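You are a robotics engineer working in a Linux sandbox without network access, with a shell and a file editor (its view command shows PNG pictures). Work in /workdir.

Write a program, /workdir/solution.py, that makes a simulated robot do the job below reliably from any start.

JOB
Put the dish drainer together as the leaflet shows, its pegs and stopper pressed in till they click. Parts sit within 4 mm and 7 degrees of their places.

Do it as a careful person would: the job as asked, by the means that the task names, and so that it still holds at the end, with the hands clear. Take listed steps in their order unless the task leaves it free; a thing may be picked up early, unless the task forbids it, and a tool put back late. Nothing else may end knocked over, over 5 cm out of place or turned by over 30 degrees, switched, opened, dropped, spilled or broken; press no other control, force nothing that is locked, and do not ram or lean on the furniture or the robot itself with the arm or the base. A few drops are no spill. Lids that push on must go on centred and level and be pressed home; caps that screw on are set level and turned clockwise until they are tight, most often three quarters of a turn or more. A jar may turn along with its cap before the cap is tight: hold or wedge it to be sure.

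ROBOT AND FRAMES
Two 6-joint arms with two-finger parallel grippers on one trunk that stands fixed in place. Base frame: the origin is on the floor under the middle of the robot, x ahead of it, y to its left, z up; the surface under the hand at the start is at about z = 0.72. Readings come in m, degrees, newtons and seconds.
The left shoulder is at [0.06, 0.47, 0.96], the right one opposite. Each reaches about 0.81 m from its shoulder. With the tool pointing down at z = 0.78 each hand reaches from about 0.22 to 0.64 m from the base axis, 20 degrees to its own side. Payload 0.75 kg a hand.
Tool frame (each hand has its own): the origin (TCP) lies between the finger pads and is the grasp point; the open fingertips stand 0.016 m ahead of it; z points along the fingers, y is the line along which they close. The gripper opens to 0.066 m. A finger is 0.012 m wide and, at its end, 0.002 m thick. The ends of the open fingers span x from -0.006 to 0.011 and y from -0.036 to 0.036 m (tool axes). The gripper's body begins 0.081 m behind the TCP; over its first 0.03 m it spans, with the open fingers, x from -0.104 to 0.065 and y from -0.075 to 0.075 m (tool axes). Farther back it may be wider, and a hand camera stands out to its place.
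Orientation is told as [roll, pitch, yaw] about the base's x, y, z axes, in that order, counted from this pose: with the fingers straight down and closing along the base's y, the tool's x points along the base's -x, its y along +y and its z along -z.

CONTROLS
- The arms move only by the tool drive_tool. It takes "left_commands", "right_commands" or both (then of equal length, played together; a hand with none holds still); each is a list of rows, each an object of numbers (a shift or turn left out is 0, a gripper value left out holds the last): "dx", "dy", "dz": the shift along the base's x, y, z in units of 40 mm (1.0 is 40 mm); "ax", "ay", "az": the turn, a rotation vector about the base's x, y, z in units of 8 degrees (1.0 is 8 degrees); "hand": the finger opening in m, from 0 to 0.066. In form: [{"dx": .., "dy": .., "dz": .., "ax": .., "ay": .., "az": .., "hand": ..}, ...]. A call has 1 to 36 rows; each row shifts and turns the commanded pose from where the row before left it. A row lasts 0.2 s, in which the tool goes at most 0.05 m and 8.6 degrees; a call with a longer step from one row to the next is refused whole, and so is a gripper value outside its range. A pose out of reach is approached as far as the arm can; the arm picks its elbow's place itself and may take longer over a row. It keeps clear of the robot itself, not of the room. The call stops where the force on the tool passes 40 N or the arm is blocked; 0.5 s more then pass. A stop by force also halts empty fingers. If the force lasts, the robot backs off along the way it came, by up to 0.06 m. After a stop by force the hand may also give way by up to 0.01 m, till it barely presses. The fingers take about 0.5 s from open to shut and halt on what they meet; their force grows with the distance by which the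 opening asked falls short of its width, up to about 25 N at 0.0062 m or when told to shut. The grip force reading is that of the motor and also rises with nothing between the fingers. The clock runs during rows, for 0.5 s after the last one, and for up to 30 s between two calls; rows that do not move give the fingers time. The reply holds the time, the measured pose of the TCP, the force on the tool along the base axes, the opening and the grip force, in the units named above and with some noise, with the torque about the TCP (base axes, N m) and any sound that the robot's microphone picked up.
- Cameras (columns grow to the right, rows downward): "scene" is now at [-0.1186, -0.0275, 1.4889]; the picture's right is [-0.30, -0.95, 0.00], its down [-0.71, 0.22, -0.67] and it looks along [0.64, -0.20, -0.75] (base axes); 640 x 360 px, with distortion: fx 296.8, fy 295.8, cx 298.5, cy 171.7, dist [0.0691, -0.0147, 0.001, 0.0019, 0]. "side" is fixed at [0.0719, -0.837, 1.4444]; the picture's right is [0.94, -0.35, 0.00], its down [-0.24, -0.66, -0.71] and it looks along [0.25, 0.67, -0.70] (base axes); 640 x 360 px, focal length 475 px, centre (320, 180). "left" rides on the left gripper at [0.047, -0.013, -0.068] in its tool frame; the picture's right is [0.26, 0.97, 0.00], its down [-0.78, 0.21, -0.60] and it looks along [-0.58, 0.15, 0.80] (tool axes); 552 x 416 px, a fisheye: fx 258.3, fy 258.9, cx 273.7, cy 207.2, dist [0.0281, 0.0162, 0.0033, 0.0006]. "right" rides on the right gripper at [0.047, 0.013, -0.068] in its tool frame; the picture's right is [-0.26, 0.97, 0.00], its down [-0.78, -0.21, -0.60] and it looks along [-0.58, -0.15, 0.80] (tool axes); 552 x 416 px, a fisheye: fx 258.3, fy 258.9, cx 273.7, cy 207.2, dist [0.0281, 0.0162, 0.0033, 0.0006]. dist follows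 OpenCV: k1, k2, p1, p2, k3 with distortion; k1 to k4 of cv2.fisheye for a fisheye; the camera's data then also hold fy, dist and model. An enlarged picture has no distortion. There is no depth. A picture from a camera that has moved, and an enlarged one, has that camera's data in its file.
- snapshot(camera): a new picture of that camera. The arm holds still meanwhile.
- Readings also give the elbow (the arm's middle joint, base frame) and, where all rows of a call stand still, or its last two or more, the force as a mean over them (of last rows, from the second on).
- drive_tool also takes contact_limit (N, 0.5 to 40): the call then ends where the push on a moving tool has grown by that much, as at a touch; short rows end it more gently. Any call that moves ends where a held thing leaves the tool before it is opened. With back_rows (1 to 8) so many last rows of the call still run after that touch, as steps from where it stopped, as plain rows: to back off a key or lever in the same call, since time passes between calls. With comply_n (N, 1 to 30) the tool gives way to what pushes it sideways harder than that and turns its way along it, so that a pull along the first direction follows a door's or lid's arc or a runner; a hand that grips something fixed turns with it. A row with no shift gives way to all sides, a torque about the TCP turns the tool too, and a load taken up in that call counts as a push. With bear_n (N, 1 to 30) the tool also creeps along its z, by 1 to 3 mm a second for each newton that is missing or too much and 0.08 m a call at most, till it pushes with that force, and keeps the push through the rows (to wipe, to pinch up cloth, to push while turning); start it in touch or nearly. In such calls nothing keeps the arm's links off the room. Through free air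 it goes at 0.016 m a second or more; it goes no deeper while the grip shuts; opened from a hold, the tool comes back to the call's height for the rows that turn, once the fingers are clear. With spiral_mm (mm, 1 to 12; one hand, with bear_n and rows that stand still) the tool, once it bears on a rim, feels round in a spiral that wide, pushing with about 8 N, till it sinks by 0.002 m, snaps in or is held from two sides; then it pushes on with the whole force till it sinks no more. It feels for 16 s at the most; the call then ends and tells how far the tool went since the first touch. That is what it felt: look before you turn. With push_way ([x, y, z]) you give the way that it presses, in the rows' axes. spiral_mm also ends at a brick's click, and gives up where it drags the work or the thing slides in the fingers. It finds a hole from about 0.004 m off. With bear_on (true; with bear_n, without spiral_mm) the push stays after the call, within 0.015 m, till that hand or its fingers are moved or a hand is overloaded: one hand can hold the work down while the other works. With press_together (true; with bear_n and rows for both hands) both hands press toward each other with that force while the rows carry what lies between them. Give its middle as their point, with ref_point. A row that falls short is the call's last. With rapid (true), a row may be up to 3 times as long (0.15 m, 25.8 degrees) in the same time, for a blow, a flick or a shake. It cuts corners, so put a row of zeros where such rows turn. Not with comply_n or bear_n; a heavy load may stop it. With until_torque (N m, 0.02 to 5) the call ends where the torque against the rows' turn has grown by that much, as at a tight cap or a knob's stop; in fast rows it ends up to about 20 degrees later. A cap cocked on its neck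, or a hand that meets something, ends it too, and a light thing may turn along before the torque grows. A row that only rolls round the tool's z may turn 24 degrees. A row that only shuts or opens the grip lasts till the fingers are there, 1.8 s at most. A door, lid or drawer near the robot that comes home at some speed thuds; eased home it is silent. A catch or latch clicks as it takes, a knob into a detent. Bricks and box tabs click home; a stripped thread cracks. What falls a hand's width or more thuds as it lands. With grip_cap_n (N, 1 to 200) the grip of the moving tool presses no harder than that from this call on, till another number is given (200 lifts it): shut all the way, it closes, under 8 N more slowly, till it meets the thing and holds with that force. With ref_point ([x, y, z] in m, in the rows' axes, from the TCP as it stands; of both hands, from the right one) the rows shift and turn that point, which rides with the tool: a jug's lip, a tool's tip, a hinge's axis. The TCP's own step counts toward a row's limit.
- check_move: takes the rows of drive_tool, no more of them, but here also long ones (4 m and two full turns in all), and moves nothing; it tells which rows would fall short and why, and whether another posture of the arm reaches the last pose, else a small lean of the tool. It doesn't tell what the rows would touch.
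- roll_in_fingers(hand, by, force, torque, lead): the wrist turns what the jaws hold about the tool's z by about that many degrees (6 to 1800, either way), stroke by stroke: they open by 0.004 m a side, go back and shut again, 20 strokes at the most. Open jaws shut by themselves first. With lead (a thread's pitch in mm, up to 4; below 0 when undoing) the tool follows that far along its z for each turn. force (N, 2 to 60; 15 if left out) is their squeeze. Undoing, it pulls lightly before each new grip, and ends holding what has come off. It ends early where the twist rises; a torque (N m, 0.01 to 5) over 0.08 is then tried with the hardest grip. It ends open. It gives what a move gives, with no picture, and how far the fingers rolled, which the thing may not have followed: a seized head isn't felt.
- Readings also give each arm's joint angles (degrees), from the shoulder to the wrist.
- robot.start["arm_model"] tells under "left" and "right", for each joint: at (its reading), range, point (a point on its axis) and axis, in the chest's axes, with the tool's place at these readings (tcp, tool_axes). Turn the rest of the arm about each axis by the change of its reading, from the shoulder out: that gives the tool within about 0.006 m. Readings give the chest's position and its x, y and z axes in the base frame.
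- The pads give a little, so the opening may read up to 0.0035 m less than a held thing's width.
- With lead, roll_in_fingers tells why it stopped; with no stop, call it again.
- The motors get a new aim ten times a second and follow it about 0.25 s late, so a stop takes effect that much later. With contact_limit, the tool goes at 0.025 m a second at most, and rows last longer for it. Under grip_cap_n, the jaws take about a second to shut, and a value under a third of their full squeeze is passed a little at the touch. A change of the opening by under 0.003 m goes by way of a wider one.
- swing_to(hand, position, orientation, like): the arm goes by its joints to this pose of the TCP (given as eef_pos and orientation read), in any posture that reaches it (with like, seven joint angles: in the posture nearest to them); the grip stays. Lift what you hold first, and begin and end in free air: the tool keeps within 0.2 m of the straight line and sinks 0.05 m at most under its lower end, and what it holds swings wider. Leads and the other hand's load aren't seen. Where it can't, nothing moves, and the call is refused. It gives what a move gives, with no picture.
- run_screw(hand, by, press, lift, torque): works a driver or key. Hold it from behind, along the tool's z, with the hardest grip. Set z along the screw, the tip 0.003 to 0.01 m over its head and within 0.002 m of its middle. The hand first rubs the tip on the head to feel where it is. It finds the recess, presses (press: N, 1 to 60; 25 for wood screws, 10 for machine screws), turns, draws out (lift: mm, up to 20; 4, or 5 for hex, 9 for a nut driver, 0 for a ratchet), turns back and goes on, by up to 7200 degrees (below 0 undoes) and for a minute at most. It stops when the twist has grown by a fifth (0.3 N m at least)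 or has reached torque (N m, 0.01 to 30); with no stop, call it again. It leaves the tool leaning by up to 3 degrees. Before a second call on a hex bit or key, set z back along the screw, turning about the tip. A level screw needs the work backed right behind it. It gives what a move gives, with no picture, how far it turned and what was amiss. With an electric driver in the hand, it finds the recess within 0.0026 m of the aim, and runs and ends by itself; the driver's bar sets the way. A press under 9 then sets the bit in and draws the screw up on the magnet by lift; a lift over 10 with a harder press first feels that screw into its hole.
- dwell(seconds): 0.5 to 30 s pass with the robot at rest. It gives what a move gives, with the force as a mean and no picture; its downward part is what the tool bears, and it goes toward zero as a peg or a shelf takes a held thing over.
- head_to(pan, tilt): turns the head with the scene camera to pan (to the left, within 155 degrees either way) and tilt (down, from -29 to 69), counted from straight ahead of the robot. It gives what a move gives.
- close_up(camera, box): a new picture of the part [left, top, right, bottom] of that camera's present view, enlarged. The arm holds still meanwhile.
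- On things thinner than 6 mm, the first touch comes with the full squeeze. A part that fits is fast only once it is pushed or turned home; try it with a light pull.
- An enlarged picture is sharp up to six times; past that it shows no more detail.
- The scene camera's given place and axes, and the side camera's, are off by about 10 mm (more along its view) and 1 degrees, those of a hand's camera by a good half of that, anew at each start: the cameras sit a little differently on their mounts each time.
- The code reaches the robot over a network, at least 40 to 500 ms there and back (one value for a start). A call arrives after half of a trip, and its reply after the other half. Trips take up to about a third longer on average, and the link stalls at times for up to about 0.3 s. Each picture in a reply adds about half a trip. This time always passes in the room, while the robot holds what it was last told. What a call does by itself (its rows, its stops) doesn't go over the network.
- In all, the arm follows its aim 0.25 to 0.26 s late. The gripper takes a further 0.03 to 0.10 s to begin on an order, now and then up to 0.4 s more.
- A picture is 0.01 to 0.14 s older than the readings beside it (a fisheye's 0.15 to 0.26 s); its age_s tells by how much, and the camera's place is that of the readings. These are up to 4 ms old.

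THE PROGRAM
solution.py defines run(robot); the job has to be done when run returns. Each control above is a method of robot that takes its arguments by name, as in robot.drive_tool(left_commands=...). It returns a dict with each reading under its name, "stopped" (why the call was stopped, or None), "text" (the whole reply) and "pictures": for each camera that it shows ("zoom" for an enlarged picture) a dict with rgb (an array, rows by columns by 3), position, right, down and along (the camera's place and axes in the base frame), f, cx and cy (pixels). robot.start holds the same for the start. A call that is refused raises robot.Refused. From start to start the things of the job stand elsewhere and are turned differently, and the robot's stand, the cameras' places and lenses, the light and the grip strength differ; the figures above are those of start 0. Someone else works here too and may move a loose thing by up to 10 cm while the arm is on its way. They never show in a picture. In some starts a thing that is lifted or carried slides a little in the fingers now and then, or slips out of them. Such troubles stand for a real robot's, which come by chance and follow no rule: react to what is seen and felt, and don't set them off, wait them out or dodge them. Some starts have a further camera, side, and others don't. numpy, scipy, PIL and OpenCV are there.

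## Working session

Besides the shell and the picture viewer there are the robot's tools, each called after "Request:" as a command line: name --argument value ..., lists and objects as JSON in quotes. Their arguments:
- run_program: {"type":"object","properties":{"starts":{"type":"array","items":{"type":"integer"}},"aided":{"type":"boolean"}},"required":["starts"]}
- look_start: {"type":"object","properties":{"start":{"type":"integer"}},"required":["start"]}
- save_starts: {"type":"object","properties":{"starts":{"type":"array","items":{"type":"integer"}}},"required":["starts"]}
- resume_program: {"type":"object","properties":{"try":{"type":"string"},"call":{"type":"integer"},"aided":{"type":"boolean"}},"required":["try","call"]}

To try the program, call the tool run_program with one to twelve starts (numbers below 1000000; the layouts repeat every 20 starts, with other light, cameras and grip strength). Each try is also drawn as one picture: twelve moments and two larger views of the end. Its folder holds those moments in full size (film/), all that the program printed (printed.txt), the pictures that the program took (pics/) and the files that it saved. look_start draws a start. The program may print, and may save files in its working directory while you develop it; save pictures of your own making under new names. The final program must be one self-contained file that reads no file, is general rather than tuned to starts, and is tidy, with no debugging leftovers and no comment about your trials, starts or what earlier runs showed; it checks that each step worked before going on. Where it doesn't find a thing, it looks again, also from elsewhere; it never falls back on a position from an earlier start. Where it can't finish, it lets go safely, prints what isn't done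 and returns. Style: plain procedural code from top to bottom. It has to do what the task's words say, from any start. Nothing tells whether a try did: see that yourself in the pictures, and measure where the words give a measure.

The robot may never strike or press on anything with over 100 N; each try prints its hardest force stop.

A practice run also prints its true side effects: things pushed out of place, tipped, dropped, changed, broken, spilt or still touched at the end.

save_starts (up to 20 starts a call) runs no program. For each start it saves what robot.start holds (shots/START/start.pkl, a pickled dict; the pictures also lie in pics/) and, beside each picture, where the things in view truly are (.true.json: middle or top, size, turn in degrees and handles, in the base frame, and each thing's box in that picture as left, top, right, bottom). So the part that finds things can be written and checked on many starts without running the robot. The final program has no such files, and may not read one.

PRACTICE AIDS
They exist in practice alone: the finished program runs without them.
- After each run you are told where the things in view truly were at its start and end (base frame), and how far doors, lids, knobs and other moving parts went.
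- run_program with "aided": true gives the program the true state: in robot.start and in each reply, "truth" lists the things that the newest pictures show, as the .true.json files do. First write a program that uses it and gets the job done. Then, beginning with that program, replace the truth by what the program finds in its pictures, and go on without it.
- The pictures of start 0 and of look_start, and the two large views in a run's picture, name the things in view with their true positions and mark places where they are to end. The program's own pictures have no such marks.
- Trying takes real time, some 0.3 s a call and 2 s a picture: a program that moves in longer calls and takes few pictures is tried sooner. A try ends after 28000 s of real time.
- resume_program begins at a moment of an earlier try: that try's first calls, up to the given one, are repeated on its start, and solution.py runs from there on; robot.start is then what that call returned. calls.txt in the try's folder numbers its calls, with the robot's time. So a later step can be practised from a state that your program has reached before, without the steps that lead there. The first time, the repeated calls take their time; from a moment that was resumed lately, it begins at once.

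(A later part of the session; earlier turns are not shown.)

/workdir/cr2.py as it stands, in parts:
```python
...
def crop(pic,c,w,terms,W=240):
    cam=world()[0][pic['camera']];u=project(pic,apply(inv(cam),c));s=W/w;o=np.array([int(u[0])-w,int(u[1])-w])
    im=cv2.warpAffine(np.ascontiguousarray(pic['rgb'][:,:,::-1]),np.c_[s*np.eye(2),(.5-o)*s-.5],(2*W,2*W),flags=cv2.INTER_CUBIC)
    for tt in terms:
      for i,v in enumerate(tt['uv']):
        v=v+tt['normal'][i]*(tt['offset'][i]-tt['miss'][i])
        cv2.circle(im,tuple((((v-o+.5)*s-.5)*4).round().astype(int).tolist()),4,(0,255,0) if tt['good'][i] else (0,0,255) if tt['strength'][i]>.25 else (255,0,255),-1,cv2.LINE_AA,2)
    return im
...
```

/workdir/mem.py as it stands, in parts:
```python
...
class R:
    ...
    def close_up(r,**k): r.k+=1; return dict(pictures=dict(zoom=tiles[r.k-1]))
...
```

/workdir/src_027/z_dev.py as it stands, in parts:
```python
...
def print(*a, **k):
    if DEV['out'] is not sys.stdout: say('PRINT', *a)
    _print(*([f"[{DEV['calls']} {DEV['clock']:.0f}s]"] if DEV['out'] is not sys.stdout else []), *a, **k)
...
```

View /workdir/runs/027_start504/film.png

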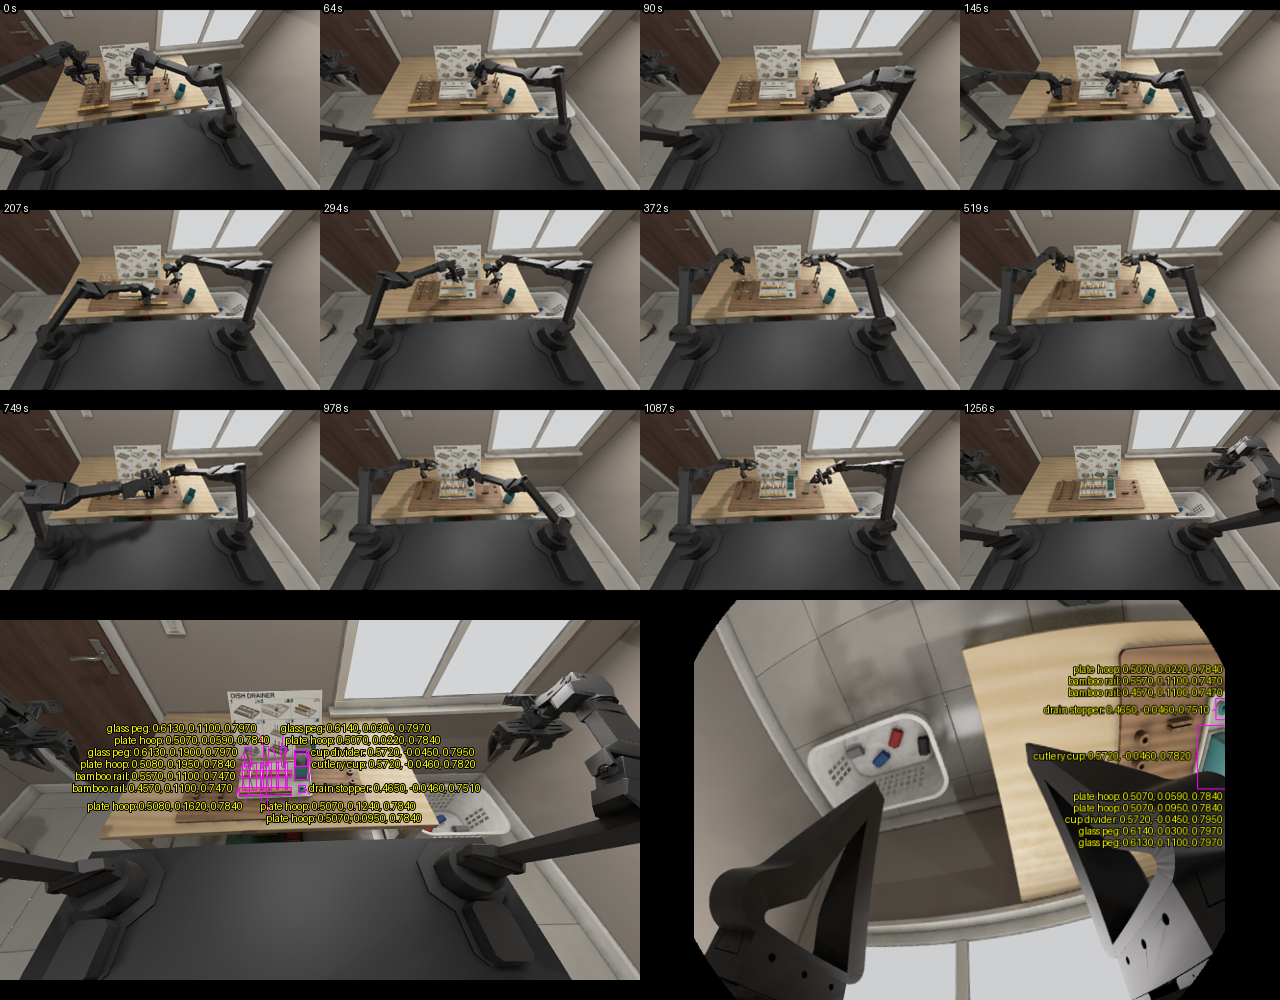

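Request:
run_program --starts '[600,602,603,605,607,608,610,616,618,619,609,612]' --aided false

```text
start 600: the program ran to its end; ended at 1056 s after 569 calls; force stops 0; side effects: none; picture: runs/029_start600/film.png
truly, at the start (base frame, m): bamboo rail middle [0.255, 0.155, 0.742], turned -96.0 degrees; bamboo rail middle [0.522, -0.369, 0.742], turned 4.0 degrees; plate hoop middle [0.352, 0.2, 0.779], turned -90.0 degrees; plate hoop middle [0.39, 0.2, 0.779], turned -90.0 degrees; plate hoop middle [0.428, 0.2, 0.779], turned -90.0 degrees; plate hoop middle [0.466, 0.2, 0.779], turned -90.0 degrees; plate hoop middle [0.504, 0.2, 0.779], turned -90.0 degrees; plate hoop middle [0.542, 0.2, 0.779], turned -90.0 degrees; cutlery cup middle [0.431, -0.511, 0.773], turned 48.0 degrees; cup divider middle [0.385, -0.325, 0.786], turned -90.0 degrees; glass peg middle [0.52, -0.425, 0.792], turned -90.0 degrees; glass peg middle [0.46, -0.425, 0.792], turned -90.0 degrees; glass peg middle [0.4, -0.425, 0.792], turned -90.0 degrees; drain stopper middle [0.32, -0.511, 0.734], turned -139.0 degrees; drainer base middle [0.435, -0.08, 0.742], turned -90.0 degrees; oak work board middle [0.395, -0.08, 0.735], turned -90.0 degrees
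truly, at the end (base frame, m): bamboo rail middle [0.457, -0.039, 0.747], turned -90.0 degrees; bamboo rail middle [0.357, -0.04, 0.747], turned -90.0 degrees; plate hoop middle [0.406, -0.125, 0.784], turned -180.0 degrees; plate hoop middle [0.407, -0.091, 0.784], turned -180.0 degrees; plate hoop middle [0.407, -0.057, 0.784], turned 0.0 degrees; plate hoop middle [0.407, -0.023, 0.784], turned 0.0 degrees; plate hoop middle [0.407, 0.014, 0.784], turned 1.0 degrees; plate hoop middle [0.406, 0.046, 0.784], turned 1.0 degrees; cutlery cup middle [0.472, -0.196, 0.782], turned 90.0 degrees; cup divider middle [0.472, -0.196, 0.795], turned -90.0 degrees; glass peg middle [0.513, -0.04, 0.797], turned -44.0 degrees; glass peg middle [0.513, 0.04, 0.798], turned -91.0 degrees; glass peg middle [0.513, -0.12, 0.797], turned -32.0 degrees; drain stopper middle [0.365, -0.196, 0.751], turned -79.0 degrees
The dish drainer is put together.

start 602: the program ran to its end; ended at 1090 s after 591 calls; force stops 0; side effects: none; picture: runs/029_start602/film.png
truly, at the start (base frame, m): bamboo rail middle [0.37, 0.105, 0.742], turned -87.0 degrees; bamboo rail middle [0.37, -0.165, 0.742], turned -92.0 degrees; plate hoop middle [0.452, 0.25, 0.779], turned -90.0 degrees; plate hoop middle [0.49, 0.25, 0.779], turned -90.0 degrees; plate hoop middle [0.528, 0.25, 0.779], turned -90.0 degrees; plate hoop middle [0.566, 0.25, 0.779], turned -90.0 degrees; plate hoop middle [0.604, 0.25, 0.779], turned -90.0 degrees; plate hoop middle [0.642, 0.25, 0.779], turned -90.0 degrees; cutlery cup middle [0.418, -0.363, 0.777], turned -149.0 degrees; cup divider middle [0.485, -0.275, 0.786], turned -90.0 degrees; glass peg middle [0.62, -0.375, 0.792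], turned -90.0 degrees; glass peg middle [0.56, -0.375, 0.792], turned -90.0 degrees; glass peg middle [0.5, -0.375, 0.792], turned -90.0 degrees; drain stopper middle [0.675, -0.336, 0.736], turned -41.0 degrees; oak work board middle [0.495, -0.03, 0.735], turned -90.0 degrees; drainer base middle [0.535, -0.03, 0.742], turned -90.0 degrees
truly, at the end (base frame, m): bamboo rail middle [0.457, 0.01, 0.747], turned -90.0 degrees; bamboo rail middle [0.557, 0.01, 0.747], turned -90.0 degrees; plate hoop middle [0.507, -0.078, 0.784], turned 180.0 degrees; plate hoop middle [0.507, -0.007, 0.784], turned 0.0 degrees; plate hoop middle [0.506, -0.044, 0.784], turned 0.0 degrees; plate hoop middle [0.507, 0.025, 0.784], turned 0.0 degrees; plate hoop middle [0.506, 0.061, 0.784], turned 180.0 degrees; plate hoop middle [0.506, 0.095, 0.784], turned 180.0 degrees; cutlery cup middle [0.572, -0.146, 0.782], turned -90.0 degrees; cup divider middle [0.572, -0.146, 0.795], turned 90.0 degrees; glass peg middle [0.613, 0.01, 0.797], turned -3.0 degrees; glass peg middle [0.613, 0.09, 0.797], turned -62.0 degrees; glass peg middle [0.613, -0.07, 0.797], turned -28.0 degrees; drain stopper middle [0.465, -0.146, 0.751], turned -116.0 degrees
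The dish drainer is put together.

start 603: the program ran to its end; ended at 1174 s after 625 calls; force stops 0; side effects: none; picture: runs/029_start603/film.png
truly, at the start (base frame, m): bamboo rail middle [0.301, 0.187, 0.732], turned 90.0 degrees; bamboo rail middle [0.397, -0.328, 0.741], turned 118.0 degrees; plate hoop middle [0.452, 0.35, 0.779], turned -90.0 degrees; plate hoop middle [0.49, 0.35, 0.779], turned -90.0 degrees; plate hoop middle [0.528, 0.35, 0.779], turned -90.0 degrees; plate hoop middle [0.566, 0.35, 0.779], turned -90.0 degrees; plate hoop middle [0.604, 0.35, 0.779], turned -90.0 degrees; plate hoop middle [0.642, 0.35, 0.779], turned -90.0 degrees; cutlery cup middle [0.632, -0.371, 0.773], turned 48.0 degrees; cup divider middle [0.485, -0.175, 0.786], turned -90.0 degrees; glass peg middle [0.62, -0.275, 0.792], turned -90.0 degrees; glass peg middle [0.56, -0.275, 0.792], turned -90.0 degrees; glass peg middle [0.5, -0.275, 0.792], turned -90.0 degrees; drain stopper middle [0.524, -0.229, 0.744], turned -12.0 degrees; oak work board middle [0.495, 0.07, 0.735], turned -90.0 degrees; drainer base middle [0.535, 0.07, 0.742], turned -90.0 degrees
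truly, at the end (base frame, m): bamboo rail middle [0.458, 0.109, 0.747], turned 90.0 degrees; bamboo rail middle [0.558, 0.109, 0.747], turned -90.0 degrees; plate hoop middle [0.508, 0.092, 0.784], turned 0.0 degrees; plate hoop middle [0.507, 0.127, 0.784], turned 0.0 degrees; plate hoop middle [0.507, 0.023, 0.784], turned 0.0 degrees; plate hoop middle [0.507, 0.059, 0.784], turned 0.0 degrees; plate hoop middle [0.507, 0.161, 0.784], turned 0.0 degrees; plate hoop middle [0.508, 0.194, 0.784], turned -180.0 degrees; cutlery cup middle [0.573, -0.046, 0.782], turned 90.0 degrees; cup divider middle [0.573, -0.046, 0.795], turned -90.0 degrees; glass peg middle [0.614, 0.03, 0.797], turned -13.0 degrees; glass peg middle [0.614, 0.19, 0.797], turned 21.0 degrees; glass peg middle [0.614, 0.11, 0.797], turned -3.0 degrees; drain stopper middle [0.466, -0.046, 0.751], turned 154.0 degrees
The dish drainer is put together.

start 605: the program ran to its end; ended at 1151 s after 596 calls; force stops 0; side effects: none; picture: runs/029_start605/film.png
truly, at the start (base frame, m): bamboo rail middle [0.346, 0.267, 0.742], turned 75.0 degrees; bamboo rail middle [0.37, -0.115, 0.742], turned -92.0 degrees; plate hoop middle [0.452, 0.3, 0.779], turned -90.0 degrees; plate hoop middle [0.49, 0.3, 0.779], turned -90.0 degrees; plate hoop middle [0.528, 0.3, 0.779], turned -90.0 degrees; plate hoop middle [0.566, 0.3, 0.779], turned -90.0 degrees; plate hoop middle [0.604, 0.3, 0.779], turned -90.0 degrees; plate hoop middle [0.642, 0.3, 0.779], turned -90.0 degrees; cutlery cup middle [0.561, -0.41, 0.773], turned 147.0 degrees; cup divider middle [0.485, -0.225, 0.786], turned -90.0 degrees; glass peg middle [0.62, -0.325, 0.792], turned -90.0 degrees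; glass peg middle [0.56, -0.325, 0.792], turned -90.0 degrees; glass peg middle [0.5, -0.325, 0.792], turned -90.0 degrees; drain stopper middle [0.35, -0.289, 0.744], turned -29.0 degrees; oak work board middle [0.495, 0.02, 0.735], turned -90.0 degrees; drainer base middle [0.535, 0.02, 0.742], turned -90.0 degrees
truly, at the end (base frame, m): bamboo rail middle [0.457, 0.061, 0.747], turned 90.0 degrees; bamboo rail middle [0.557, 0.061, 0.747], turned -90.0 degrees; plate hoop middle [0.507, 0.114, 0.784], turned 0.0 degrees; plate hoop middle [0.507, 0.046, 0.784], turned 0.0 degrees; plate hoop middle [0.508, -0.024, 0.784], turned 0.0 degrees; plate hoop middle [0.507, 0.009, 0.784], turned 0.0 degrees; plate hoop middle [0.507, 0.078, 0.784], turned 0.0 degrees; plate hoop middle [0.506, 0.144, 0.784], turned 0.0 degrees; cutlery cup middle [0.572, -0.095, 0.782], turned 90.0 degrees; cup divider middle [0.572, -0.095, 0.795], turned 90.0 degrees; glass peg middle [0.613, -0.02, 0.797], turned -87.0 degrees; glass peg middle [0.613, 0.141, 0.797], turned -5.0 degrees; glass peg middle [0.613, 0.061, 0.797], turned -119.0 degrees; drain stopper middle [0.465, -0.095, 0.751], turned -13.0 degrees
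The dish drainer is put together.

start 607: the program ran to its end; ended at 1200 s after 635 calls; force stops 0; side effects: none; picture: runs/029_start607/film.png
truly, at the start (base frame, m): bamboo rail middle [0.32, 0.055, 0.742], turned -87.0 degrees; bamboo rail middle [0.266, -0.241, 0.739], turned -101.0 degrees; plate hoop middle [0.402, 0.2, 0.779], turned -90.0 degrees; plate hoop middle [0.44, 0.2, 0.779], turned -90.0 degrees; plate hoop middle [0.478, 0.2, 0.779], turned -90.0 degrees; plate hoop middle [0.516, 0.2, 0.779], turned -90.0 degrees; plate hoop middle [0.554, 0.2, 0.779], turned -90.0 degrees; plate hoop middle [0.592, 0.2, 0.779], turned -90.0 degrees; cutlery cup middle [0.379, -0.453, 0.777], turned -155.0 degrees; cup divider middle [0.435, -0.325, 0.786], turned -90.0 degrees; glass peg middle [0.57, -0.425, 0.792], turned -90.0 degrees; glass peg middle [0.51, -0.425, 0.792], turned -90.0 degrees; glass peg middle [0.45, -0.425, 0.792], turned -90.0 degrees; drain stopper middle [0.245, -0.438, 0.732], turned -59.0 degrees; drainer base middle [0.485, -0.08, 0.742], turned -90.0 degrees; oak work board middle [0.445, -0.08, 0.735], turned -90.0 degrees
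truly, at the end (base frame, m): bamboo rail middle [0.407, -0.04, 0.747], turned -90.0 degrees; bamboo rail middle [0.507, -0.04, 0.747], turned 90.0 degrees; plate hoop middle [0.457, -0.123, 0.784], turned 180.0 degrees; plate hoop middle [0.458, -0.091, 0.784], turned 180.0 degrees; plate hoop middle [0.456, -0.023, 0.784], turned 0.0 degrees; plate hoop middle [0.458, -0.057, 0.784], turned 0.0 degrees; plate hoop middle [0.457, 0.012, 0.784], turned 180.0 degrees; plate hoop middle [0.457, 0.043, 0.784], turned 180.0 degrees; cutlery cup middle [0.522, -0.196, 0.782], turned -90.0 degrees; cup divider middle [0.522, -0.196, 0.795], turned -90.0 degrees; glass peg middle [0.563, -0.04, 0.797], turned -76.0 degrees; glass peg middle [0.563, 0.04, 0.797], turned -21.0 degrees; glass peg middle [0.563, -0.12, 0.797], turned -73.0 degrees; drain stopper middle [0.415, -0.196, 0.751], turned -138.0 degrees
The dish drainer is put together.

start 608: the program ran to its end; ended at 1109 s after 607 calls; force stops 0; side effects: none; picture: runs/029_start608/film.png
truly, at the start (base frame, m): bamboo rail middle [0.318, -0.06, 0.742], turned 81.0 degrees; bamboo rail middle [0.392, -0.421, 0.732], turned -9.0 degrees; plate hoop middle [0.402, 0.3, 0.779], turned -90.0 degrees; plate hoop middle [0.44, 0.3, 0.779], turned -90.0 degrees; plate hoop middle [0.478, 0.3, 0.779], turned -90.0 degrees; plate hoop middle [0.516, 0.3, 0.779], turned -90.0 degrees; plate hoop middle [0.554, 0.3, 0.779], turned -90.0 degrees; plate hoop middle [0.592, 0.3, 0.779], turned -90.0 degrees; cutlery cup middle [0.339, -0.319, 0.777], turned 92.0 degrees; cup divider middle [0.435, -0.225, 0.786], turned -90.0 degrees; glass peg middle [0.57, -0.325, 0.792], turned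 -90.0 degrees; glass peg middle [0.51, -0.325, 0.792], turned -90.0 degrees; glass peg middle [0.45, -0.325, 0.792], turned -90.0 degrees; drain stopper middle [0.556, -0.383, 0.737], turned -5.0 degrees; drainer base middle [0.485, 0.02, 0.742], turned -90.0 degrees; oak work board middle [0.445, 0.02, 0.735], turned -90.0 degrees
truly, at the end (base frame, m): bamboo rail middle [0.407, 0.06, 0.747], turned 90.0 degrees; bamboo rail middle [0.507, 0.06, 0.747], turned -90.0 degrees; plate hoop middle [0.457, 0.043, 0.784], turned 0.0 degrees; plate hoop middle [0.457, 0.077, 0.784], turned 0.0 degrees; plate hoop middle [0.458, 0.111, 0.784], turned 0.0 degrees; plate hoop middle [0.457, -0.023, 0.784], turned 0.0 degrees; plate hoop middle [0.458, 0.009, 0.784], turned 0.0 degrees; plate hoop middle [0.458, 0.145, 0.784], turned 0.0 degrees; cutlery cup middle [0.522, -0.096, 0.782], turned 90.0 degrees; cup divider middle [0.523, -0.095, 0.795], turned -90.0 degrees; glass peg middle [0.563, 0.06, 0.797], turned 30.0 degrees; glass peg middle [0.563, 0.14, 0.797], turned -61.0 degrees; glass peg middle [0.563, -0.02, 0.798], turned -119.0 degrees; drain stopper middle [0.415, -0.096, 0.751], turned 120.0 degrees
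Trouble: the rail 1 has slipped in the left hand
The dish drainer is put together.

start 610: the program ran to its end; ended at 1101 s after 603 calls; force stops 0; side effects: none; picture: runs/029_start610/film.png
truly, at the start (base frame, m): bamboo rail middle [0.344, 0.1, 0.742], turned 65.0 degrees; bamboo rail middle [0.342, -0.195, 0.742], turned 91.0 degrees; plate hoop middle [0.452, 0.3, 0.779], turned -90.0 degrees; plate hoop middle [0.49, 0.3, 0.779], turned -90.0 degrees; plate hoop middle [0.528, 0.3, 0.779], turned -90.0 degrees; plate hoop middle [0.566, 0.3, 0.779], turned -90.0 degrees; plate hoop middle [0.604, 0.3, 0.779], turned -90.0 degrees; plate hoop middle [0.642, 0.3, 0.779], turned -90.0 degrees; cutlery cup middle [0.523, -0.404, 0.773], turned 72.0 degrees; cup divider middle [0.485, -0.225, 0.786], turned -90.0 degrees; glass peg middle [0.62, -0.325, 0.792], turned -90.0 degrees; glass peg middle [0.56, -0.325, 0.792], turned -90.0 degrees; glass peg middle [0.5, -0.325, 0.792], turned -90.0 degrees; drain stopper middle [0.296, -0.337, 0.732], turned -108.0 degrees; oak work board middle [0.495, 0.02, 0.735], turned -90.0 degrees; drainer base middle [0.535, 0.02, 0.742], turned -90.0 degrees
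truly, at the end (base frame, m): bamboo rail middle [0.457, 0.06, 0.747], turned 90.0 degrees; bamboo rail middle [0.557, 0.06, 0.747], turned 90.0 degrees; plate hoop middle [0.507, 0.04, 0.784], turned 0.0 degrees; plate hoop middle [0.506, 0.011, 0.784], turned 0.0 degrees; plate hoop middle [0.507, -0.025, 0.784], turned 0.0 degrees; plate hoop middle [0.507, 0.077, 0.784], turned 0.0 degrees; plate hoop middle [0.507, 0.112, 0.784], turned 0.0 degrees; plate hoop middle [0.506, 0.143, 0.784], turned 0.0 degrees; cutlery cup middle [0.572, -0.096, 0.782], turned 90.0 degrees; cup divider middle [0.572, -0.096, 0.795], turned 91.0 degrees; glass peg middle [0.613, -0.02, 0.797], turned -32.0 degrees; glass peg middle [0.613, 0.14, 0.798], turned -3.0 degrees; glass peg middle [0.613, 0.06, 0.797], turned 107.0 degrees; drain stopper middle [0.465, -0.096, 0.751], turned 7.0 degrees
The dish drainer is put together.

start 616: the program ran to its end; ended at 1150 s after 654 calls; force stops 1, the hardest at 51 N; side effects: none; picture: runs/029_start616/film.png
truly, at the start (base frame, m): bamboo rail middle [0.244, 0.279, 0.742], turned 91.0 degrees; bamboo rail middle [0.27, -0.065, 0.742], turned -92.0 degrees; plate hoop middle [0.352, 0.35, 0.779], turned -90.0 degrees; plate hoop middle [0.39, 0.35, 0.779], turned -90.0 degrees; plate hoop middle [0.428, 0.35, 0.779], turned -90.0 degrees; plate hoop middle [0.466, 0.35, 0.779], turned -90.0 degrees; plate hoop middle [0.504, 0.35, 0.779], turned -90.0 degrees; plate hoop middle [0.542, 0.35, 0.779], turned -90.0 degrees; cutlery cup middle [0.421, -0.368, 0.772], turned -65.0 degrees; cup divider middle [0.385, -0.175, 0.786], turned -90.0 degrees; glass peg middle [0.52, -0.275, 0.792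], turned -90.0 degrees; glass peg middle [0.46, -0.275, 0.792], turned -90.0 degrees; glass peg middle [0.4, -0.275, 0.792], turned -90.0 degrees; drain stopper middle [0.29, -0.333, 0.737], turned 95.0 degrees; drainer base middle [0.435, 0.07, 0.742], turned -90.0 degrees; oak work board middle [0.395, 0.07, 0.735], turned -90.0 degrees
truly, at the end (base frame, m): bamboo rail middle [0.457, 0.109, 0.747], turned 90.0 degrees; bamboo rail middle [0.357, 0.11, 0.747], turned -90.0 degrees; plate hoop middle [0.408, 0.025, 0.784], turned 0.0 degrees; plate hoop middle [0.407, 0.059, 0.784], turned 0.0 degrees; plate hoop middle [0.408, 0.093, 0.784], turned 0.0 degrees; plate hoop middle [0.407, 0.192, 0.784], turned 180.0 degrees; plate hoop middle [0.407, 0.161, 0.784], turned 0.0 degrees; plate hoop middle [0.406, 0.129, 0.784], turned 0.0 degrees; cutlery cup middle [0.472, -0.046, 0.782], turned -90.0 degrees; cup divider middle [0.472, -0.046, 0.795], turned -90.0 degrees; glass peg middle [0.513, 0.11, 0.797], turned -108.0 degrees; glass peg middle [0.513, 0.029, 0.797], turned -32.0 degrees; glass peg middle [0.513, 0.19, 0.797], turned 73.0 degrees; drain stopper middle [0.365, -0.046, 0.751], turned -159.0 degrees
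truly, parts that move: brown mailer right inner wall turns from 90 (shut) to 0 (open) degrees: 0 at the start, 0 to 0 on the way, 0 at the end
Trouble: the right arm was stopped: stopped in row 21 (right hand): the force on the tool passed its limit at 51 N (the readings are from after the stop); the commanded pose is now the measured one
Trouble: the left arm was stopped: stopped in row 11 (left hand): the held thing left the tool; the commanded pose is now the measured one
Trouble: the right arm was stopped: stopped in row 11 (right hand): the held thing left the tool; the commanded pose is now the measured one
The dish drainer is put together.

start 618: the program ran to its end; ended at 969 s after 560 calls; force stops 0; side effects: none; picture: runs/029_start618/film.png
truly, at the start (base frame, m): bamboo rail middle [0.331, 0.317, 0.742], turned -82.0 degrees; bamboo rail middle [0.32, -0.065, 0.742], turned -92.0 degrees; plate hoop middle [0.402, 0.35, 0.779], turned -90.0 degrees; plate hoop middle [0.44, 0.35, 0.779], turned -90.0 degrees; plate hoop middle [0.478, 0.35, 0.779], turned -90.0 degrees; plate hoop middle [0.516, 0.35, 0.779], turned -90.0 degrees; plate hoop middle [0.554, 0.35, 0.779], turned -90.0 degrees; plate hoop middle [0.592, 0.35, 0.779], turned -90.0 degrees; cutlery cup middle [0.389, -0.368, 0.773], turned 127.0 degrees; cup divider middle [0.435, -0.175, 0.786], turned -90.0 degrees; glass peg middle [0.57, -0.275, 0.792], turned -90.0 degrees; glass peg middle [0.51, -0.275, 0.792], turned -90.0 degrees; glass peg middle [0.45, -0.275, 0.792], turned -90.0 degrees; drain stopper middle [0.266, -0.027, 0.736], turned 29.0 degrees; oak work board middle [0.445, 0.07, 0.735], turned -90.0 degrees; drainer base middle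 [0.485, 0.07, 0.742], turned -90.0 degrees
truly, at the end (base frame, m): bamboo rail middle [0.407, 0.11, 0.747], turned -90.0 degrees; bamboo rail middle [0.507, 0.11, 0.747], turned -90.0 degrees; plate hoop middle [0.457, 0.06, 0.784], turned 0.0 degrees; plate hoop middle [0.457, 0.093, 0.784], turned 0.0 degrees; plate hoop middle [0.458, 0.126, 0.784], turned 0.0 degrees; plate hoop middle [0.458, 0.161, 0.784], turned 0.0 degrees; plate hoop middle [0.457, 0.025, 0.784], turned 1.0 degrees; plate hoop middle [0.458, 0.195, 0.784], turned 0.0 degrees; cutlery cup middle [0.521, -0.046, 0.782], turned -90.0 degrees; cup divider middle [0.521, -0.046, 0.795], turned 90.0 degrees; glass peg middle [0.563, 0.19, 0.797], turned -43.0 degrees; glass peg middle [0.563, 0.029, 0.797], turned -32.0 degrees; glass peg middle [0.563, 0.11, 0.797], turned -118.0 degrees; drain stopper middle [0.415, -0.046, 0.751], turned 89.0 degrees
The dish drainer is put together.

start 619: the program ran to its end; ended at 1021 s after 576 calls; force stops 0; side effects: none; picture: runs/029_start619/film.png
truly, at the start (base frame, m): bamboo rail middle [0.241, 0.33, 0.742], turned -91.0 degrees; bamboo rail middle [0.258, -0.126, 0.742], turned 108.0 degrees; plate hoop middle [0.352, 0.35, 0.779], turned -90.0 degrees; plate hoop middle [0.39, 0.35, 0.779], turned -90.0 degrees; plate hoop middle [0.428, 0.35, 0.779], turned -90.0 degrees; plate hoop middle [0.466, 0.35, 0.779], turned -90.0 degrees; plate hoop middle [0.504, 0.35, 0.779], turned -90.0 degrees; plate hoop middle [0.542, 0.35, 0.779], turned -90.0 degrees; cutlery cup middle [0.597, -0.302, 0.767], turned 161.0 degrees; cup divider middle [0.385, -0.175, 0.786], turned -90.0 degrees; glass peg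 middle [0.52, -0.275, 0.792], turned -90.0 degrees; glass peg middle [0.46, -0.275, 0.792], turned -90.0 degrees; glass peg middle [0.4, -0.275, 0.792], turned -90.0 degrees; drain stopper middle [0.445, -0.156, 0.744], turned 128.0 degrees; drainer base middle [0.435, 0.07, 0.742], turned -90.0 degrees; oak work board middle [0.395, 0.07, 0.735], turned -90.0 degrees
truly, at the end (base frame, m): bamboo rail middle [0.457, 0.11, 0.747], turned -90.0 degrees; bamboo rail middle [0.357, 0.11, 0.747], turned -90.0 degrees; plate hoop middle [0.407, 0.026, 0.784], turned 0.0 degrees; plate hoop middle [0.407, 0.059, 0.784], turned 0.0 degrees; plate hoop middle [0.407, 0.093, 0.784], turned 0.0 degrees; plate hoop middle [0.407, 0.127, 0.784], turned 0.0 degrees; plate hoop middle [0.407, 0.194, 0.784], turned 0.0 degrees; plate hoop middle [0.407, 0.159, 0.784], turned 0.0 degrees; cutlery cup middle [0.471, -0.046, 0.782], turned 90.0 degrees; cup divider middle [0.471, -0.045, 0.795], turned -90.0 degrees; glass peg middle [0.513, 0.11, 0.798], turned -107.0 degrees; glass peg middle [0.513, 0.03, 0.797], turned -33.0 degrees; glass peg middle [0.513, 0.19, 0.797], turned -17.0 degrees; drain stopper middle [0.365, -0.046, 0.751], turned 8.0 degrees
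Trouble: the rail 1 has been moved
The dish drainer is put together.

start 609: the program ran to its end; ended at 1045 s after 605 calls; force stops 0; side effects: none; picture: runs/029_start609/film.png
truly, at the start (base frame, m): bamboo rail middle [0.306, 0.162, 0.742], turned -114.0 degrees; bamboo rail middle [0.269, -0.087, 0.74], turned -102.0 degrees; plate hoop middle [0.402, 0.3, 0.779], turned -90.0 degrees; plate hoop middle [0.44, 0.3, 0.779], turned -90.0 degrees; plate hoop middle [0.478, 0.3, 0.779], turned -90.0 degrees; plate hoop middle [0.516, 0.3, 0.779], turned -90.0 degrees; plate hoop middle [0.554, 0.3, 0.779], turned -90.0 degrees; plate hoop middle [0.592, 0.3, 0.779], turned -90.0 degrees; cutlery cup middle [0.545, -0.215, 0.777], turned -90.0 degrees; cup divider middle [0.435, -0.225, 0.786], turned -90.0 degrees; glass peg middle [0.57, -0.325, 0.792], turned -90.0 degrees; glass peg middle [0.51, -0.325, 0.792], turned -90.0 degrees; glass peg middle [0.45, -0.325, 0.792], turned -90.0 degrees; drain stopper middle [0.355, -0.353, 0.744], turned -158.0 degrees; oak work board middle [0.445, 0.02, 0.735], turned -90.0 degrees; drainer base middle [0.485, 0.02, 0.742], turned -90.0 degrees
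truly, at the end (base frame, m): bamboo rail middle [0.407, 0.061, 0.747], turned -90.0 degrees; bamboo rail middle [0.507, 0.06, 0.747], turned -90.0 degrees; plate hoop middle [0.457, 0.042, 0.784], turned 0.0 degrees; plate hoop middle [0.457, 0.08, 0.784], turned 0.0 degrees; plate hoop middle [0.457, -0.022, 0.784], turned 0.0 degrees; plate hoop middle [0.457, 0.11, 0.784], turned 0.0 degrees; plate hoop middle [0.457, 0.007, 0.784], turned 0.0 degrees; plate hoop middle [0.457, 0.148, 0.784], turned 0.0 degrees; cutlery cup middle [0.522, -0.095, 0.782], turned -90.0 degrees; cup divider middle [0.523, -0.095, 0.795], turned -90.0 degrees; glass peg middle [0.563, 0.06, 0.797], turned -85.0 degrees; glass peg middle [0.563, 0.14, 0.797], turned -88.0 degrees; glass peg middle [0.563, -0.02, 0.797], turned -13.0 degrees; drain stopper middle [0.415, -0.096, 0.751], turned -173.0 degrees
The dish drainer is put together.

start 612: the program ran to its end; ended at 1383 s after 747 calls; force stops 0; side effects: none; picture: runs/029_start612/film.png
truly, at the start (base frame, m): bamboo rail middle [0.383, 0.138, 0.742], turned -99.0 degrees; bamboo rail middle [0.396, -0.268, 0.742], turned 78.0 degrees; plate hoop middle [0.502, 0.3, 0.779], turned -90.0 degrees; plate hoop middle [0.54, 0.3, 0.779], turned -90.0 degrees; plate hoop middle [0.578, 0.3, 0.779], turned -90.0 degrees; plate hoop middle [0.616, 0.3, 0.779], turned -90.0 degrees; plate hoop middle [0.654, 0.3, 0.779], turned -90.0 degrees; plate hoop middle [0.692, 0.3, 0.779], turned -90.0 degrees; cutlery cup middle [0.768, -0.284, 0.767], turned 43.0 degrees; cup divider middle [0.535, -0.225, 0.786], turned -90.0 degrees; glass peg middle [0.67, -0.325, 0.792], turned -90.0 degrees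; glass peg middle [0.61, -0.325, 0.792], turned -90.0 degrees; glass peg middle [0.55, -0.325, 0.792], turned -90.0 degrees; drain stopper middle [0.695, -0.391, 0.736], turned 105.0 degrees; oak work board middle [0.545, 0.02, 0.735], turned -90.0 degrees; drainer base middle [0.585, 0.02, 0.742], turned -90.0 degrees
truly, at the end (base frame, m): bamboo rail middle [0.468, 0.071, 0.747], turned -89.0 degrees; bamboo rail middle [0.568, 0.073, 0.747], turned 91.0 degrees; plate hoop middle [0.519, 0.019, 0.784], turned 1.0 degrees; plate hoop middle [0.519, -0.013, 0.784], turned 1.0 degrees; plate hoop middle [0.518, 0.088, 0.784], turned 1.0 degrees; plate hoop middle [0.518, 0.057, 0.784], turned -179.0 degrees; plate hoop middle [0.518, 0.123, 0.784], turned -179.0 degrees; plate hoop middle [0.517, 0.156, 0.784], turned -179.0 degrees; cutlery cup middle [0.585, -0.083, 0.782], turned 91.0 degrees; cup divider middle [0.586, -0.083, 0.795], turned -88.0 degrees; glass peg middle [0.625, -0.006, 0.797], turned -88.0 degrees; glass peg middle [0.623, 0.154, 0.797], turned 28.0 degrees; glass peg middle [0.624, 0.074, 0.797], turned 28.0 degrees; drain stopper middle [0.479, -0.084, 0.751], turned 155.0 degrees
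Trouble: no hand can take the next part
Trouble: the divider 1 does not find its way in
The dish drainer is put together.
```

```bash
cd /workdir && d=runs/029_start616; ls $d $d/film; cat $d/printed.txt; grep -vn "drive_tool$\|close_up$\|snapshot$\|swing_to$" $d/calls.txt | head; sed -n 1,90p $d/calls.txt | awk '{printf "%s %s %s; ", $1,$2,substr($4,1,5)}'; ls $d/pics | grep png | head -70 | tr '\n' ' '
```

```text
runs/029_start616:
calls.txt
film
film.png
pics
printed.txt
solution.py

runs/029_start616/film:
00_0s.png
01_64s.png
02_90s.png
03_146s.png
04_193s.png
05_272s.png
06_341s.png
07_483s.png
08_618s.png
09_863s.png
10_1015s.png
11_1150s.png
Trouble: the right arm was stopped: stopped in row 21 (right hand): the force on the tool passed its limit at 51 N (the readings are from after the stop); the commanded pose is now the measured one
Trouble: the left arm was stopped: stopped in row 11 (left hand): the held thing left the tool; the commanded pose is now the measured one
Trouble: the right arm was stopped: stopped in row 11 (right hand): the held thing left the tool; the commanded pose is now the measured one
The dish drainer is put together.
3:3 5.4 s head_to
1 1.9 swing; 2 4.2 swing; 3 5.4 head_; 4 5.5 close; 5 5.6 close; 6 5.8 close; 7 6.0 close; 8 6.1 close; 9 6.3 close; 10 6.4 close; 11 6.6 close; 12 6.7 close; 13 6.9 close; 14 7.1 close; 15 7.2 close; 16 40.8 drive; 17 41.6 swing; 18 41.7 snaps; 19 45.1 drive; 20 45.9 swing; 21 46.0 snaps; 22 50.8 drive; 23 51.6 swing; 24 51.7 snaps; 25 57.1 drive; 26 57.9 swing; 27 63.7 drive; 28 64.5 swing; 29 64.6 snaps; 30 68.1 drive; 31 68.9 swing; 32 69.0 snaps; 33 73.7 drive; 34 74.5 swing; 35 74.6 snaps; 36 81.1 drive; 37 82.0 swing; 38 82.0 close; 39 82.3 close; 40 82.8 close; 41 83.2 close; 42 89.9 drive; 43 94.6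 drive; 44 95.4 swing; 45 95.5 close; 46 96.4 close; 47 96.8 close; 48 97.2 close; 49 108.3 drive; 50 109.1 swing; 51 109.2 close; 52 109.3 close; 53 111.9 drive; 54 112.0 close; 55 115.6 drive; 56 115.7 snaps; 57 117.3 drive; 58 120.1 drive; 59 120.2 snaps; 60 127.3 drive; 61 128.2 swing; 62 137.1 drive; 63 139.7 drive; 64 140.5 swing; 65 140.6 close; 66 141.0 close; 67 141.2 close; 68 145.5 drive; 69 145.6 close; 70 145.8 close; 71 145.9 close; 72 150.8 drive; 73 152.8 drive; 74 154.8 drive; 75 155.8 drive; 76 157.2 drive; 77 160.2 drive; 78 160.3 close; 79 160.6 close; 80 161.0 close; 81 170.7 drive; 82 171.5 swing; 83 179.5 drive; 84 180.7 drive; 85 181.5 swing; 86 181.6 snaps; 87 181.8 close; 88 184.6 drive; 89 184.7 snaps; 90 188.2 drive; 000_left.png 000_right.png 000_scene.png 000_side.png 005_zoom.png 006_zoom.png 007_zoom.png 008_zoom.png 009_zoom.png 010_zoom.png 011_zoom.png 012_zoom.png 013_zoom.png 014_zoom.png 015_zoom.png 016_zoom.png 020_left.png 024_left.png 028_left.png 035_right.png 039_right.png 043_right.png 047_zoom.png 048_zoom.png 049_zoom.png 050_zoom.png 056_zoom.png 057_zoom.png 058_zoom.png 059_zoom.png 063_zoom.png 064_zoom.png 066_zoom.png 069_right.png 072_right.png 080_zoom.png 081_zoom.png 082_zoom.png 085_zoom.png 086_zoom.png 087_zoom.png 095_zoom.png 096_zoom.png 097_zoom.png 105_left.png 106_zoom.png 108_left.png 110_left.png 114_left.png 120_left.png 121_zoom.png 122_zoom.png 124_left.png 125_zoom.png 126_zoom.png 132_left.png 133_zoom.png 134_zoom.png 137_left.png 138_zoom.png 139_zoom.png 140_zoom.png 142_zoom.png 145_left.png 146_zoom.png 148_left.png 150_left.png 154_left.png 160_left.png 161_zoom.png 
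```

View /workdir/runs/029_start616/film.png

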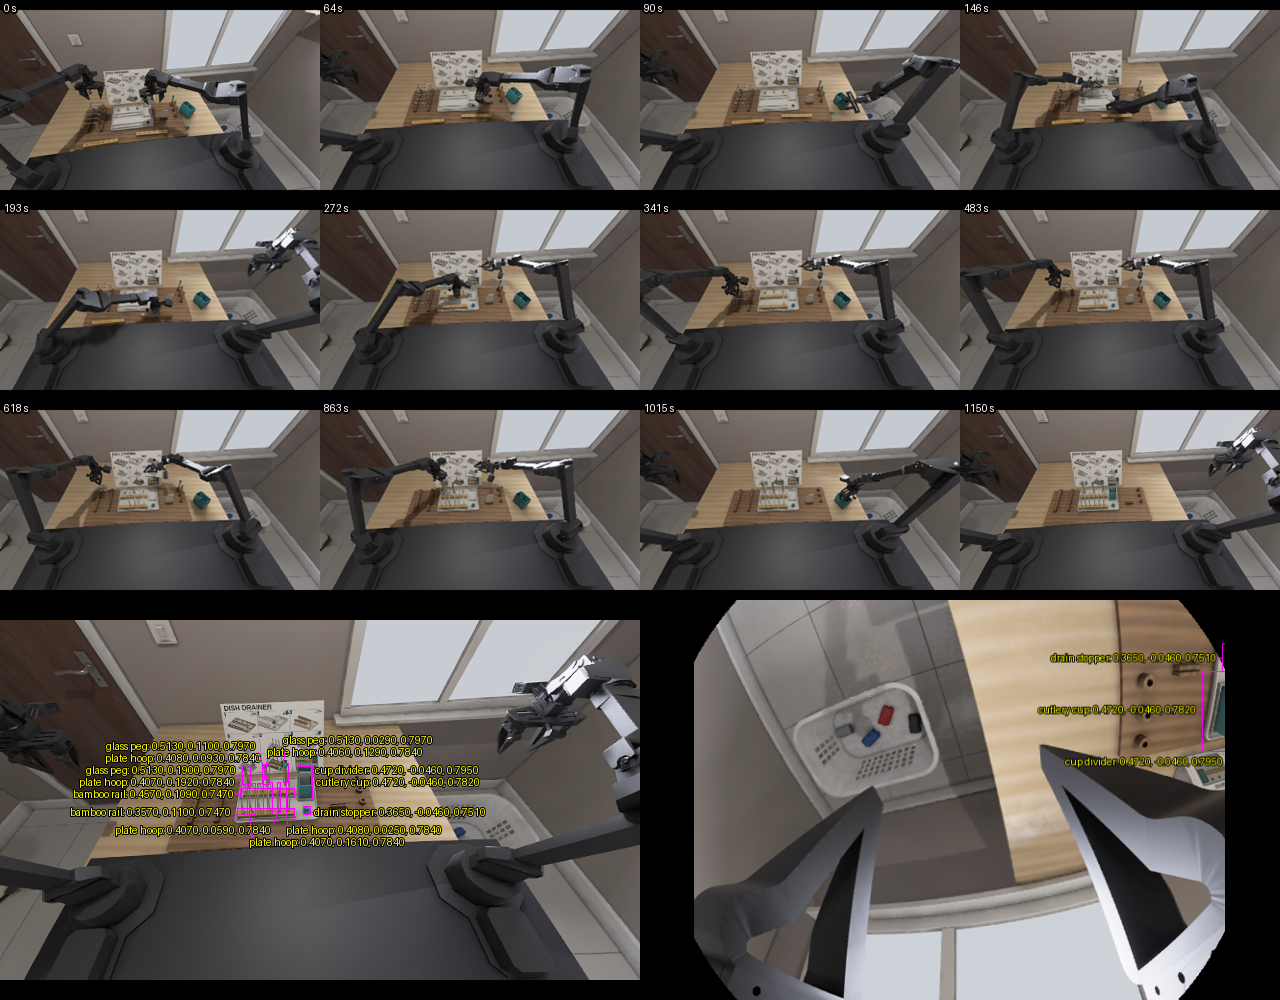

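```bash
cd /workdir && python - <<'E'
from PIL import Image
d='runs/029_start616/'
a=Image.open(d+'film/02_90s.png');print(a.size)
w,h=a.size
b=a.crop((int(w*.5),int(h*.25),int(w*.9),int(h*.75))).resize((1024,720),Image.LANCZOS)
c=Image.new('RGB',(1280,720+360));c.paste(b,(0,0))
c.paste(Image.open(d+'pics/047_zoom.png'),(0,720));c.paste(Image.open(d+'pics/056_zoom.png'),(640,720))
c.save('pics/a.png')
E
cp solution.py final_029.py; cp -r src src_029
cat > solution.py <<'E'
def run(robot):
    print(robot.start['text'])
    robot.close_up(camera='scene', box=[380, 130, 540, 220])
    robot.snapshot(camera='right')
E
```

```text
(640, 400)
```

View /workdir/pics/a.png

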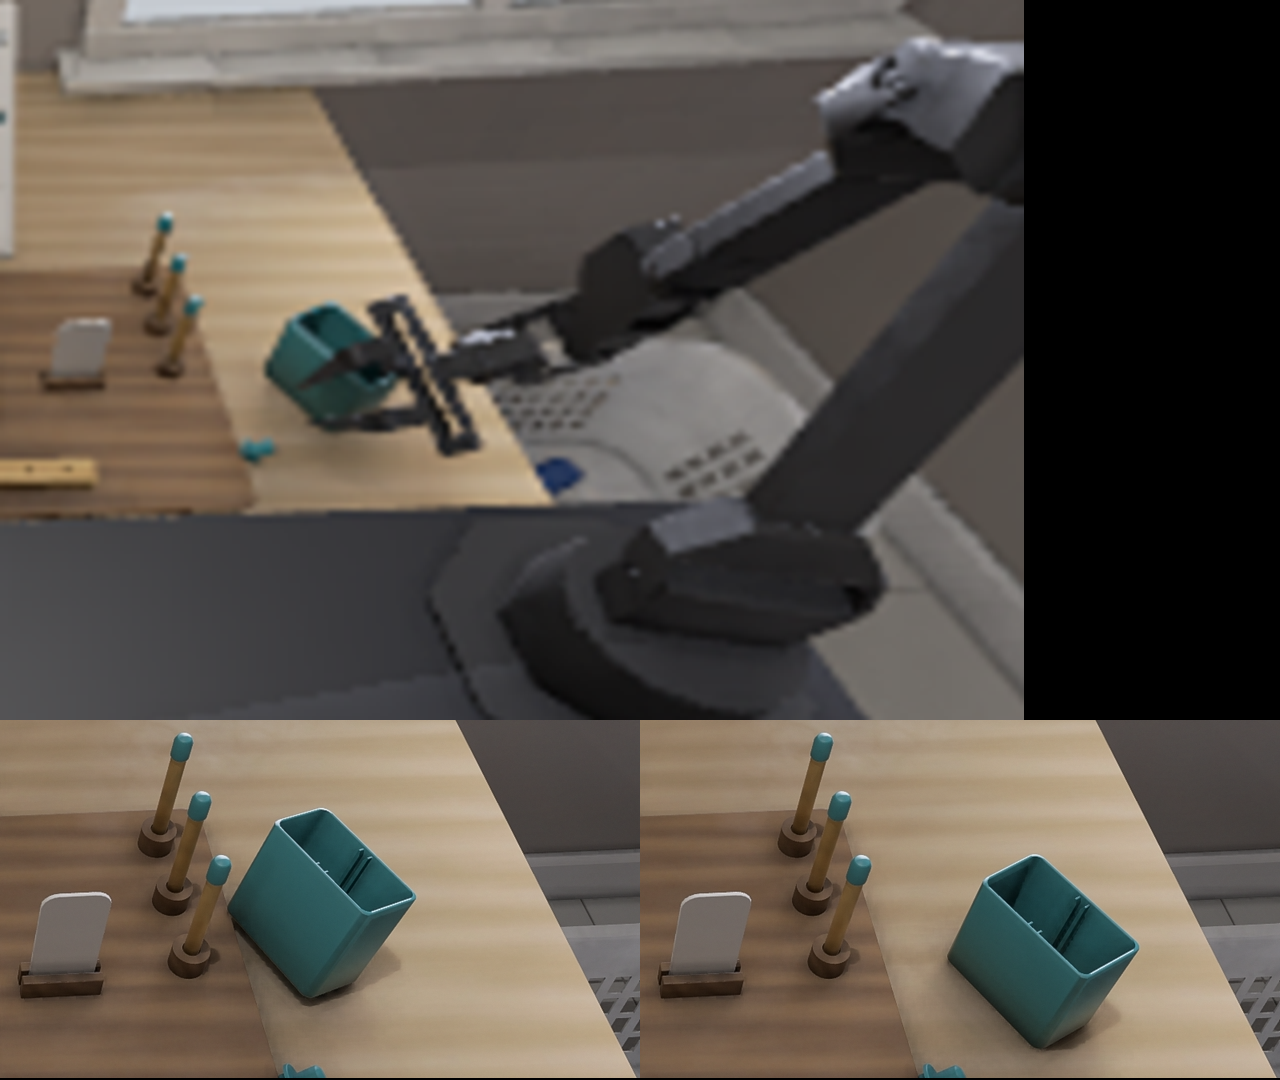

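Request:
resume_program --try "029_start616" --call 42

```text
start 616: the program ran to its end; ended at 90 s after 2 calls; force stops 1, the hardest at 52 N; side effects: drainer cup is still touched; picture: runs/030_start616/film.png
truly, at the start (base frame, m): bamboo rail middle [0.244, 0.279, 0.742], turned 91.0 degrees; bamboo rail middle [0.27, -0.065, 0.742], turned -92.0 degrees; plate hoop middle [0.352, 0.35, 0.779], turned -90.0 degrees; plate hoop middle [0.39, 0.35, 0.779], turned -90.0 degrees; plate hoop middle [0.428, 0.35, 0.779], turned -90.0 degrees; plate hoop middle [0.466, 0.35, 0.779], turned -90.0 degrees; plate hoop middle [0.504, 0.35, 0.779], turned -90.0 degrees; plate hoop middle [0.542, 0.35, 0.779], turned -90.0 degrees; cutlery cup middle [0.421, -0.368, 0.772], turned -65.0 degrees; cup divider middle [0.385, -0.175, 0.786], turned -90.0 degrees; glass peg middle [0.52, -0.275, 0.792], turned -90.0 degrees; glass peg middle [0.46, -0.275, 0.792], turned -90.0 degrees; glass peg middle [0.4, -0.275, 0.792], turned -90.0 degrees; drain stopper middle [0.29, -0.333, 0.737], turned 95.0 degrees; drainer base middle [0.435, 0.07, 0.742], turned -90.0 degrees; oak work board middle [0.395, 0.07, 0.735], turned -90.0 degrees
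truly, at the end (base frame, m): bamboo rail middle [0.244, 0.279, 0.742], turned 91.0 degrees; bamboo rail middle [0.27, -0.065, 0.742], turned -92.0 degrees; plate hoop middle [0.352, 0.35, 0.779], turned -90.0 degrees; plate hoop middle [0.39, 0.35, 0.779], turned -90.0 degrees; plate hoop middle [0.428, 0.35, 0.779], turned -90.0 degrees; plate hoop middle [0.466, 0.35, 0.779], turned -90.0 degrees; plate hoop middle [0.504, 0.35, 0.779], turned -90.0 degrees; plate hoop middle [0.542, 0.35, 0.779], turned -90.0 degrees; cutlery cup middle [0.368, -0.414, 0.767], turned -65.0 degrees; cup divider middle [0.385, -0.175, 0.786], turned -90.0 degrees; glass peg middle [0.52, -0.275, 0.792], turned -90.0 degrees; glass peg middle [0.46, -0.275, 0.792], turned -90.0 degrees; glass peg middle [0.4, -0.275, 0.792], turned -90.0 degrees; drain stopper middle [0.29, -0.333, 0.737], turned 95.0 degrees; brown mailer right inner wall middle [0.545, -0.502, 0.521], turned to 0.0 degrees (shut 90.0, open 0.0)
truly, parts that move: brown mailer right inner wall turns from 90 (shut) to 0 (open) degrees: 0 at the start, 0 to 0 on the way, 0 at the end
clock: 89.4
left_eef_pos: [0.3306, 0.5994, 1.0592]
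left_orientation: [-0.3, -2.0, 1.4]
left_contact_force: [2.6, 0.6, 1.4]
left_torque: [-0.03, 0.15, 0.03]
left_gripper_width: 0.0663
left_finger_force: 0.0
left_joint angles: [-26.3, -12.3, 0.0, 103.6, 1.1, 87.1, -25.0]
left_elbow: [0.0549, 0.4686, 1.2655]
right_eef_pos: [0.3168, -0.3869, 0.7969]
right_orientation: [30.2, 38.8, -61.8]
right_contact_force: [3.6, 0.8, 3.2]
right_torque: [-0.33, -0.18, 0.0]
right_gripper_width: 0.0313
right_finger_force: 2.1
right_joint angles: [-15.2, 19.4, 0.0, 146.8, 77.2, 49.3, -13.7]
right_elbow: [0.2105, -0.5089, 1.2232]
right joints allow a turn about the tool's z of: [180.0, -160.0]
chest position: [-0.0, 0.0002, 0.9599]
chest axes: [[1.0, 0.0, 0.0001], [0.0, 1.0, -0.0001], [-0.0001, 0.0001, 1.0]]
head pan, tilt: [-3.1, 52.0]
stops so far: 1, the hardest at 52 N
stopped in row 21 (right hand): the force on the tool passed its limit at 52 N (the readings are from after the stop); the commanded pose is now the measured one
```

```bash
cd /workdir && cp final_029.py solution.py; ls runs | tail -3
```

```text
029_start618
029_start619
030_start616
```

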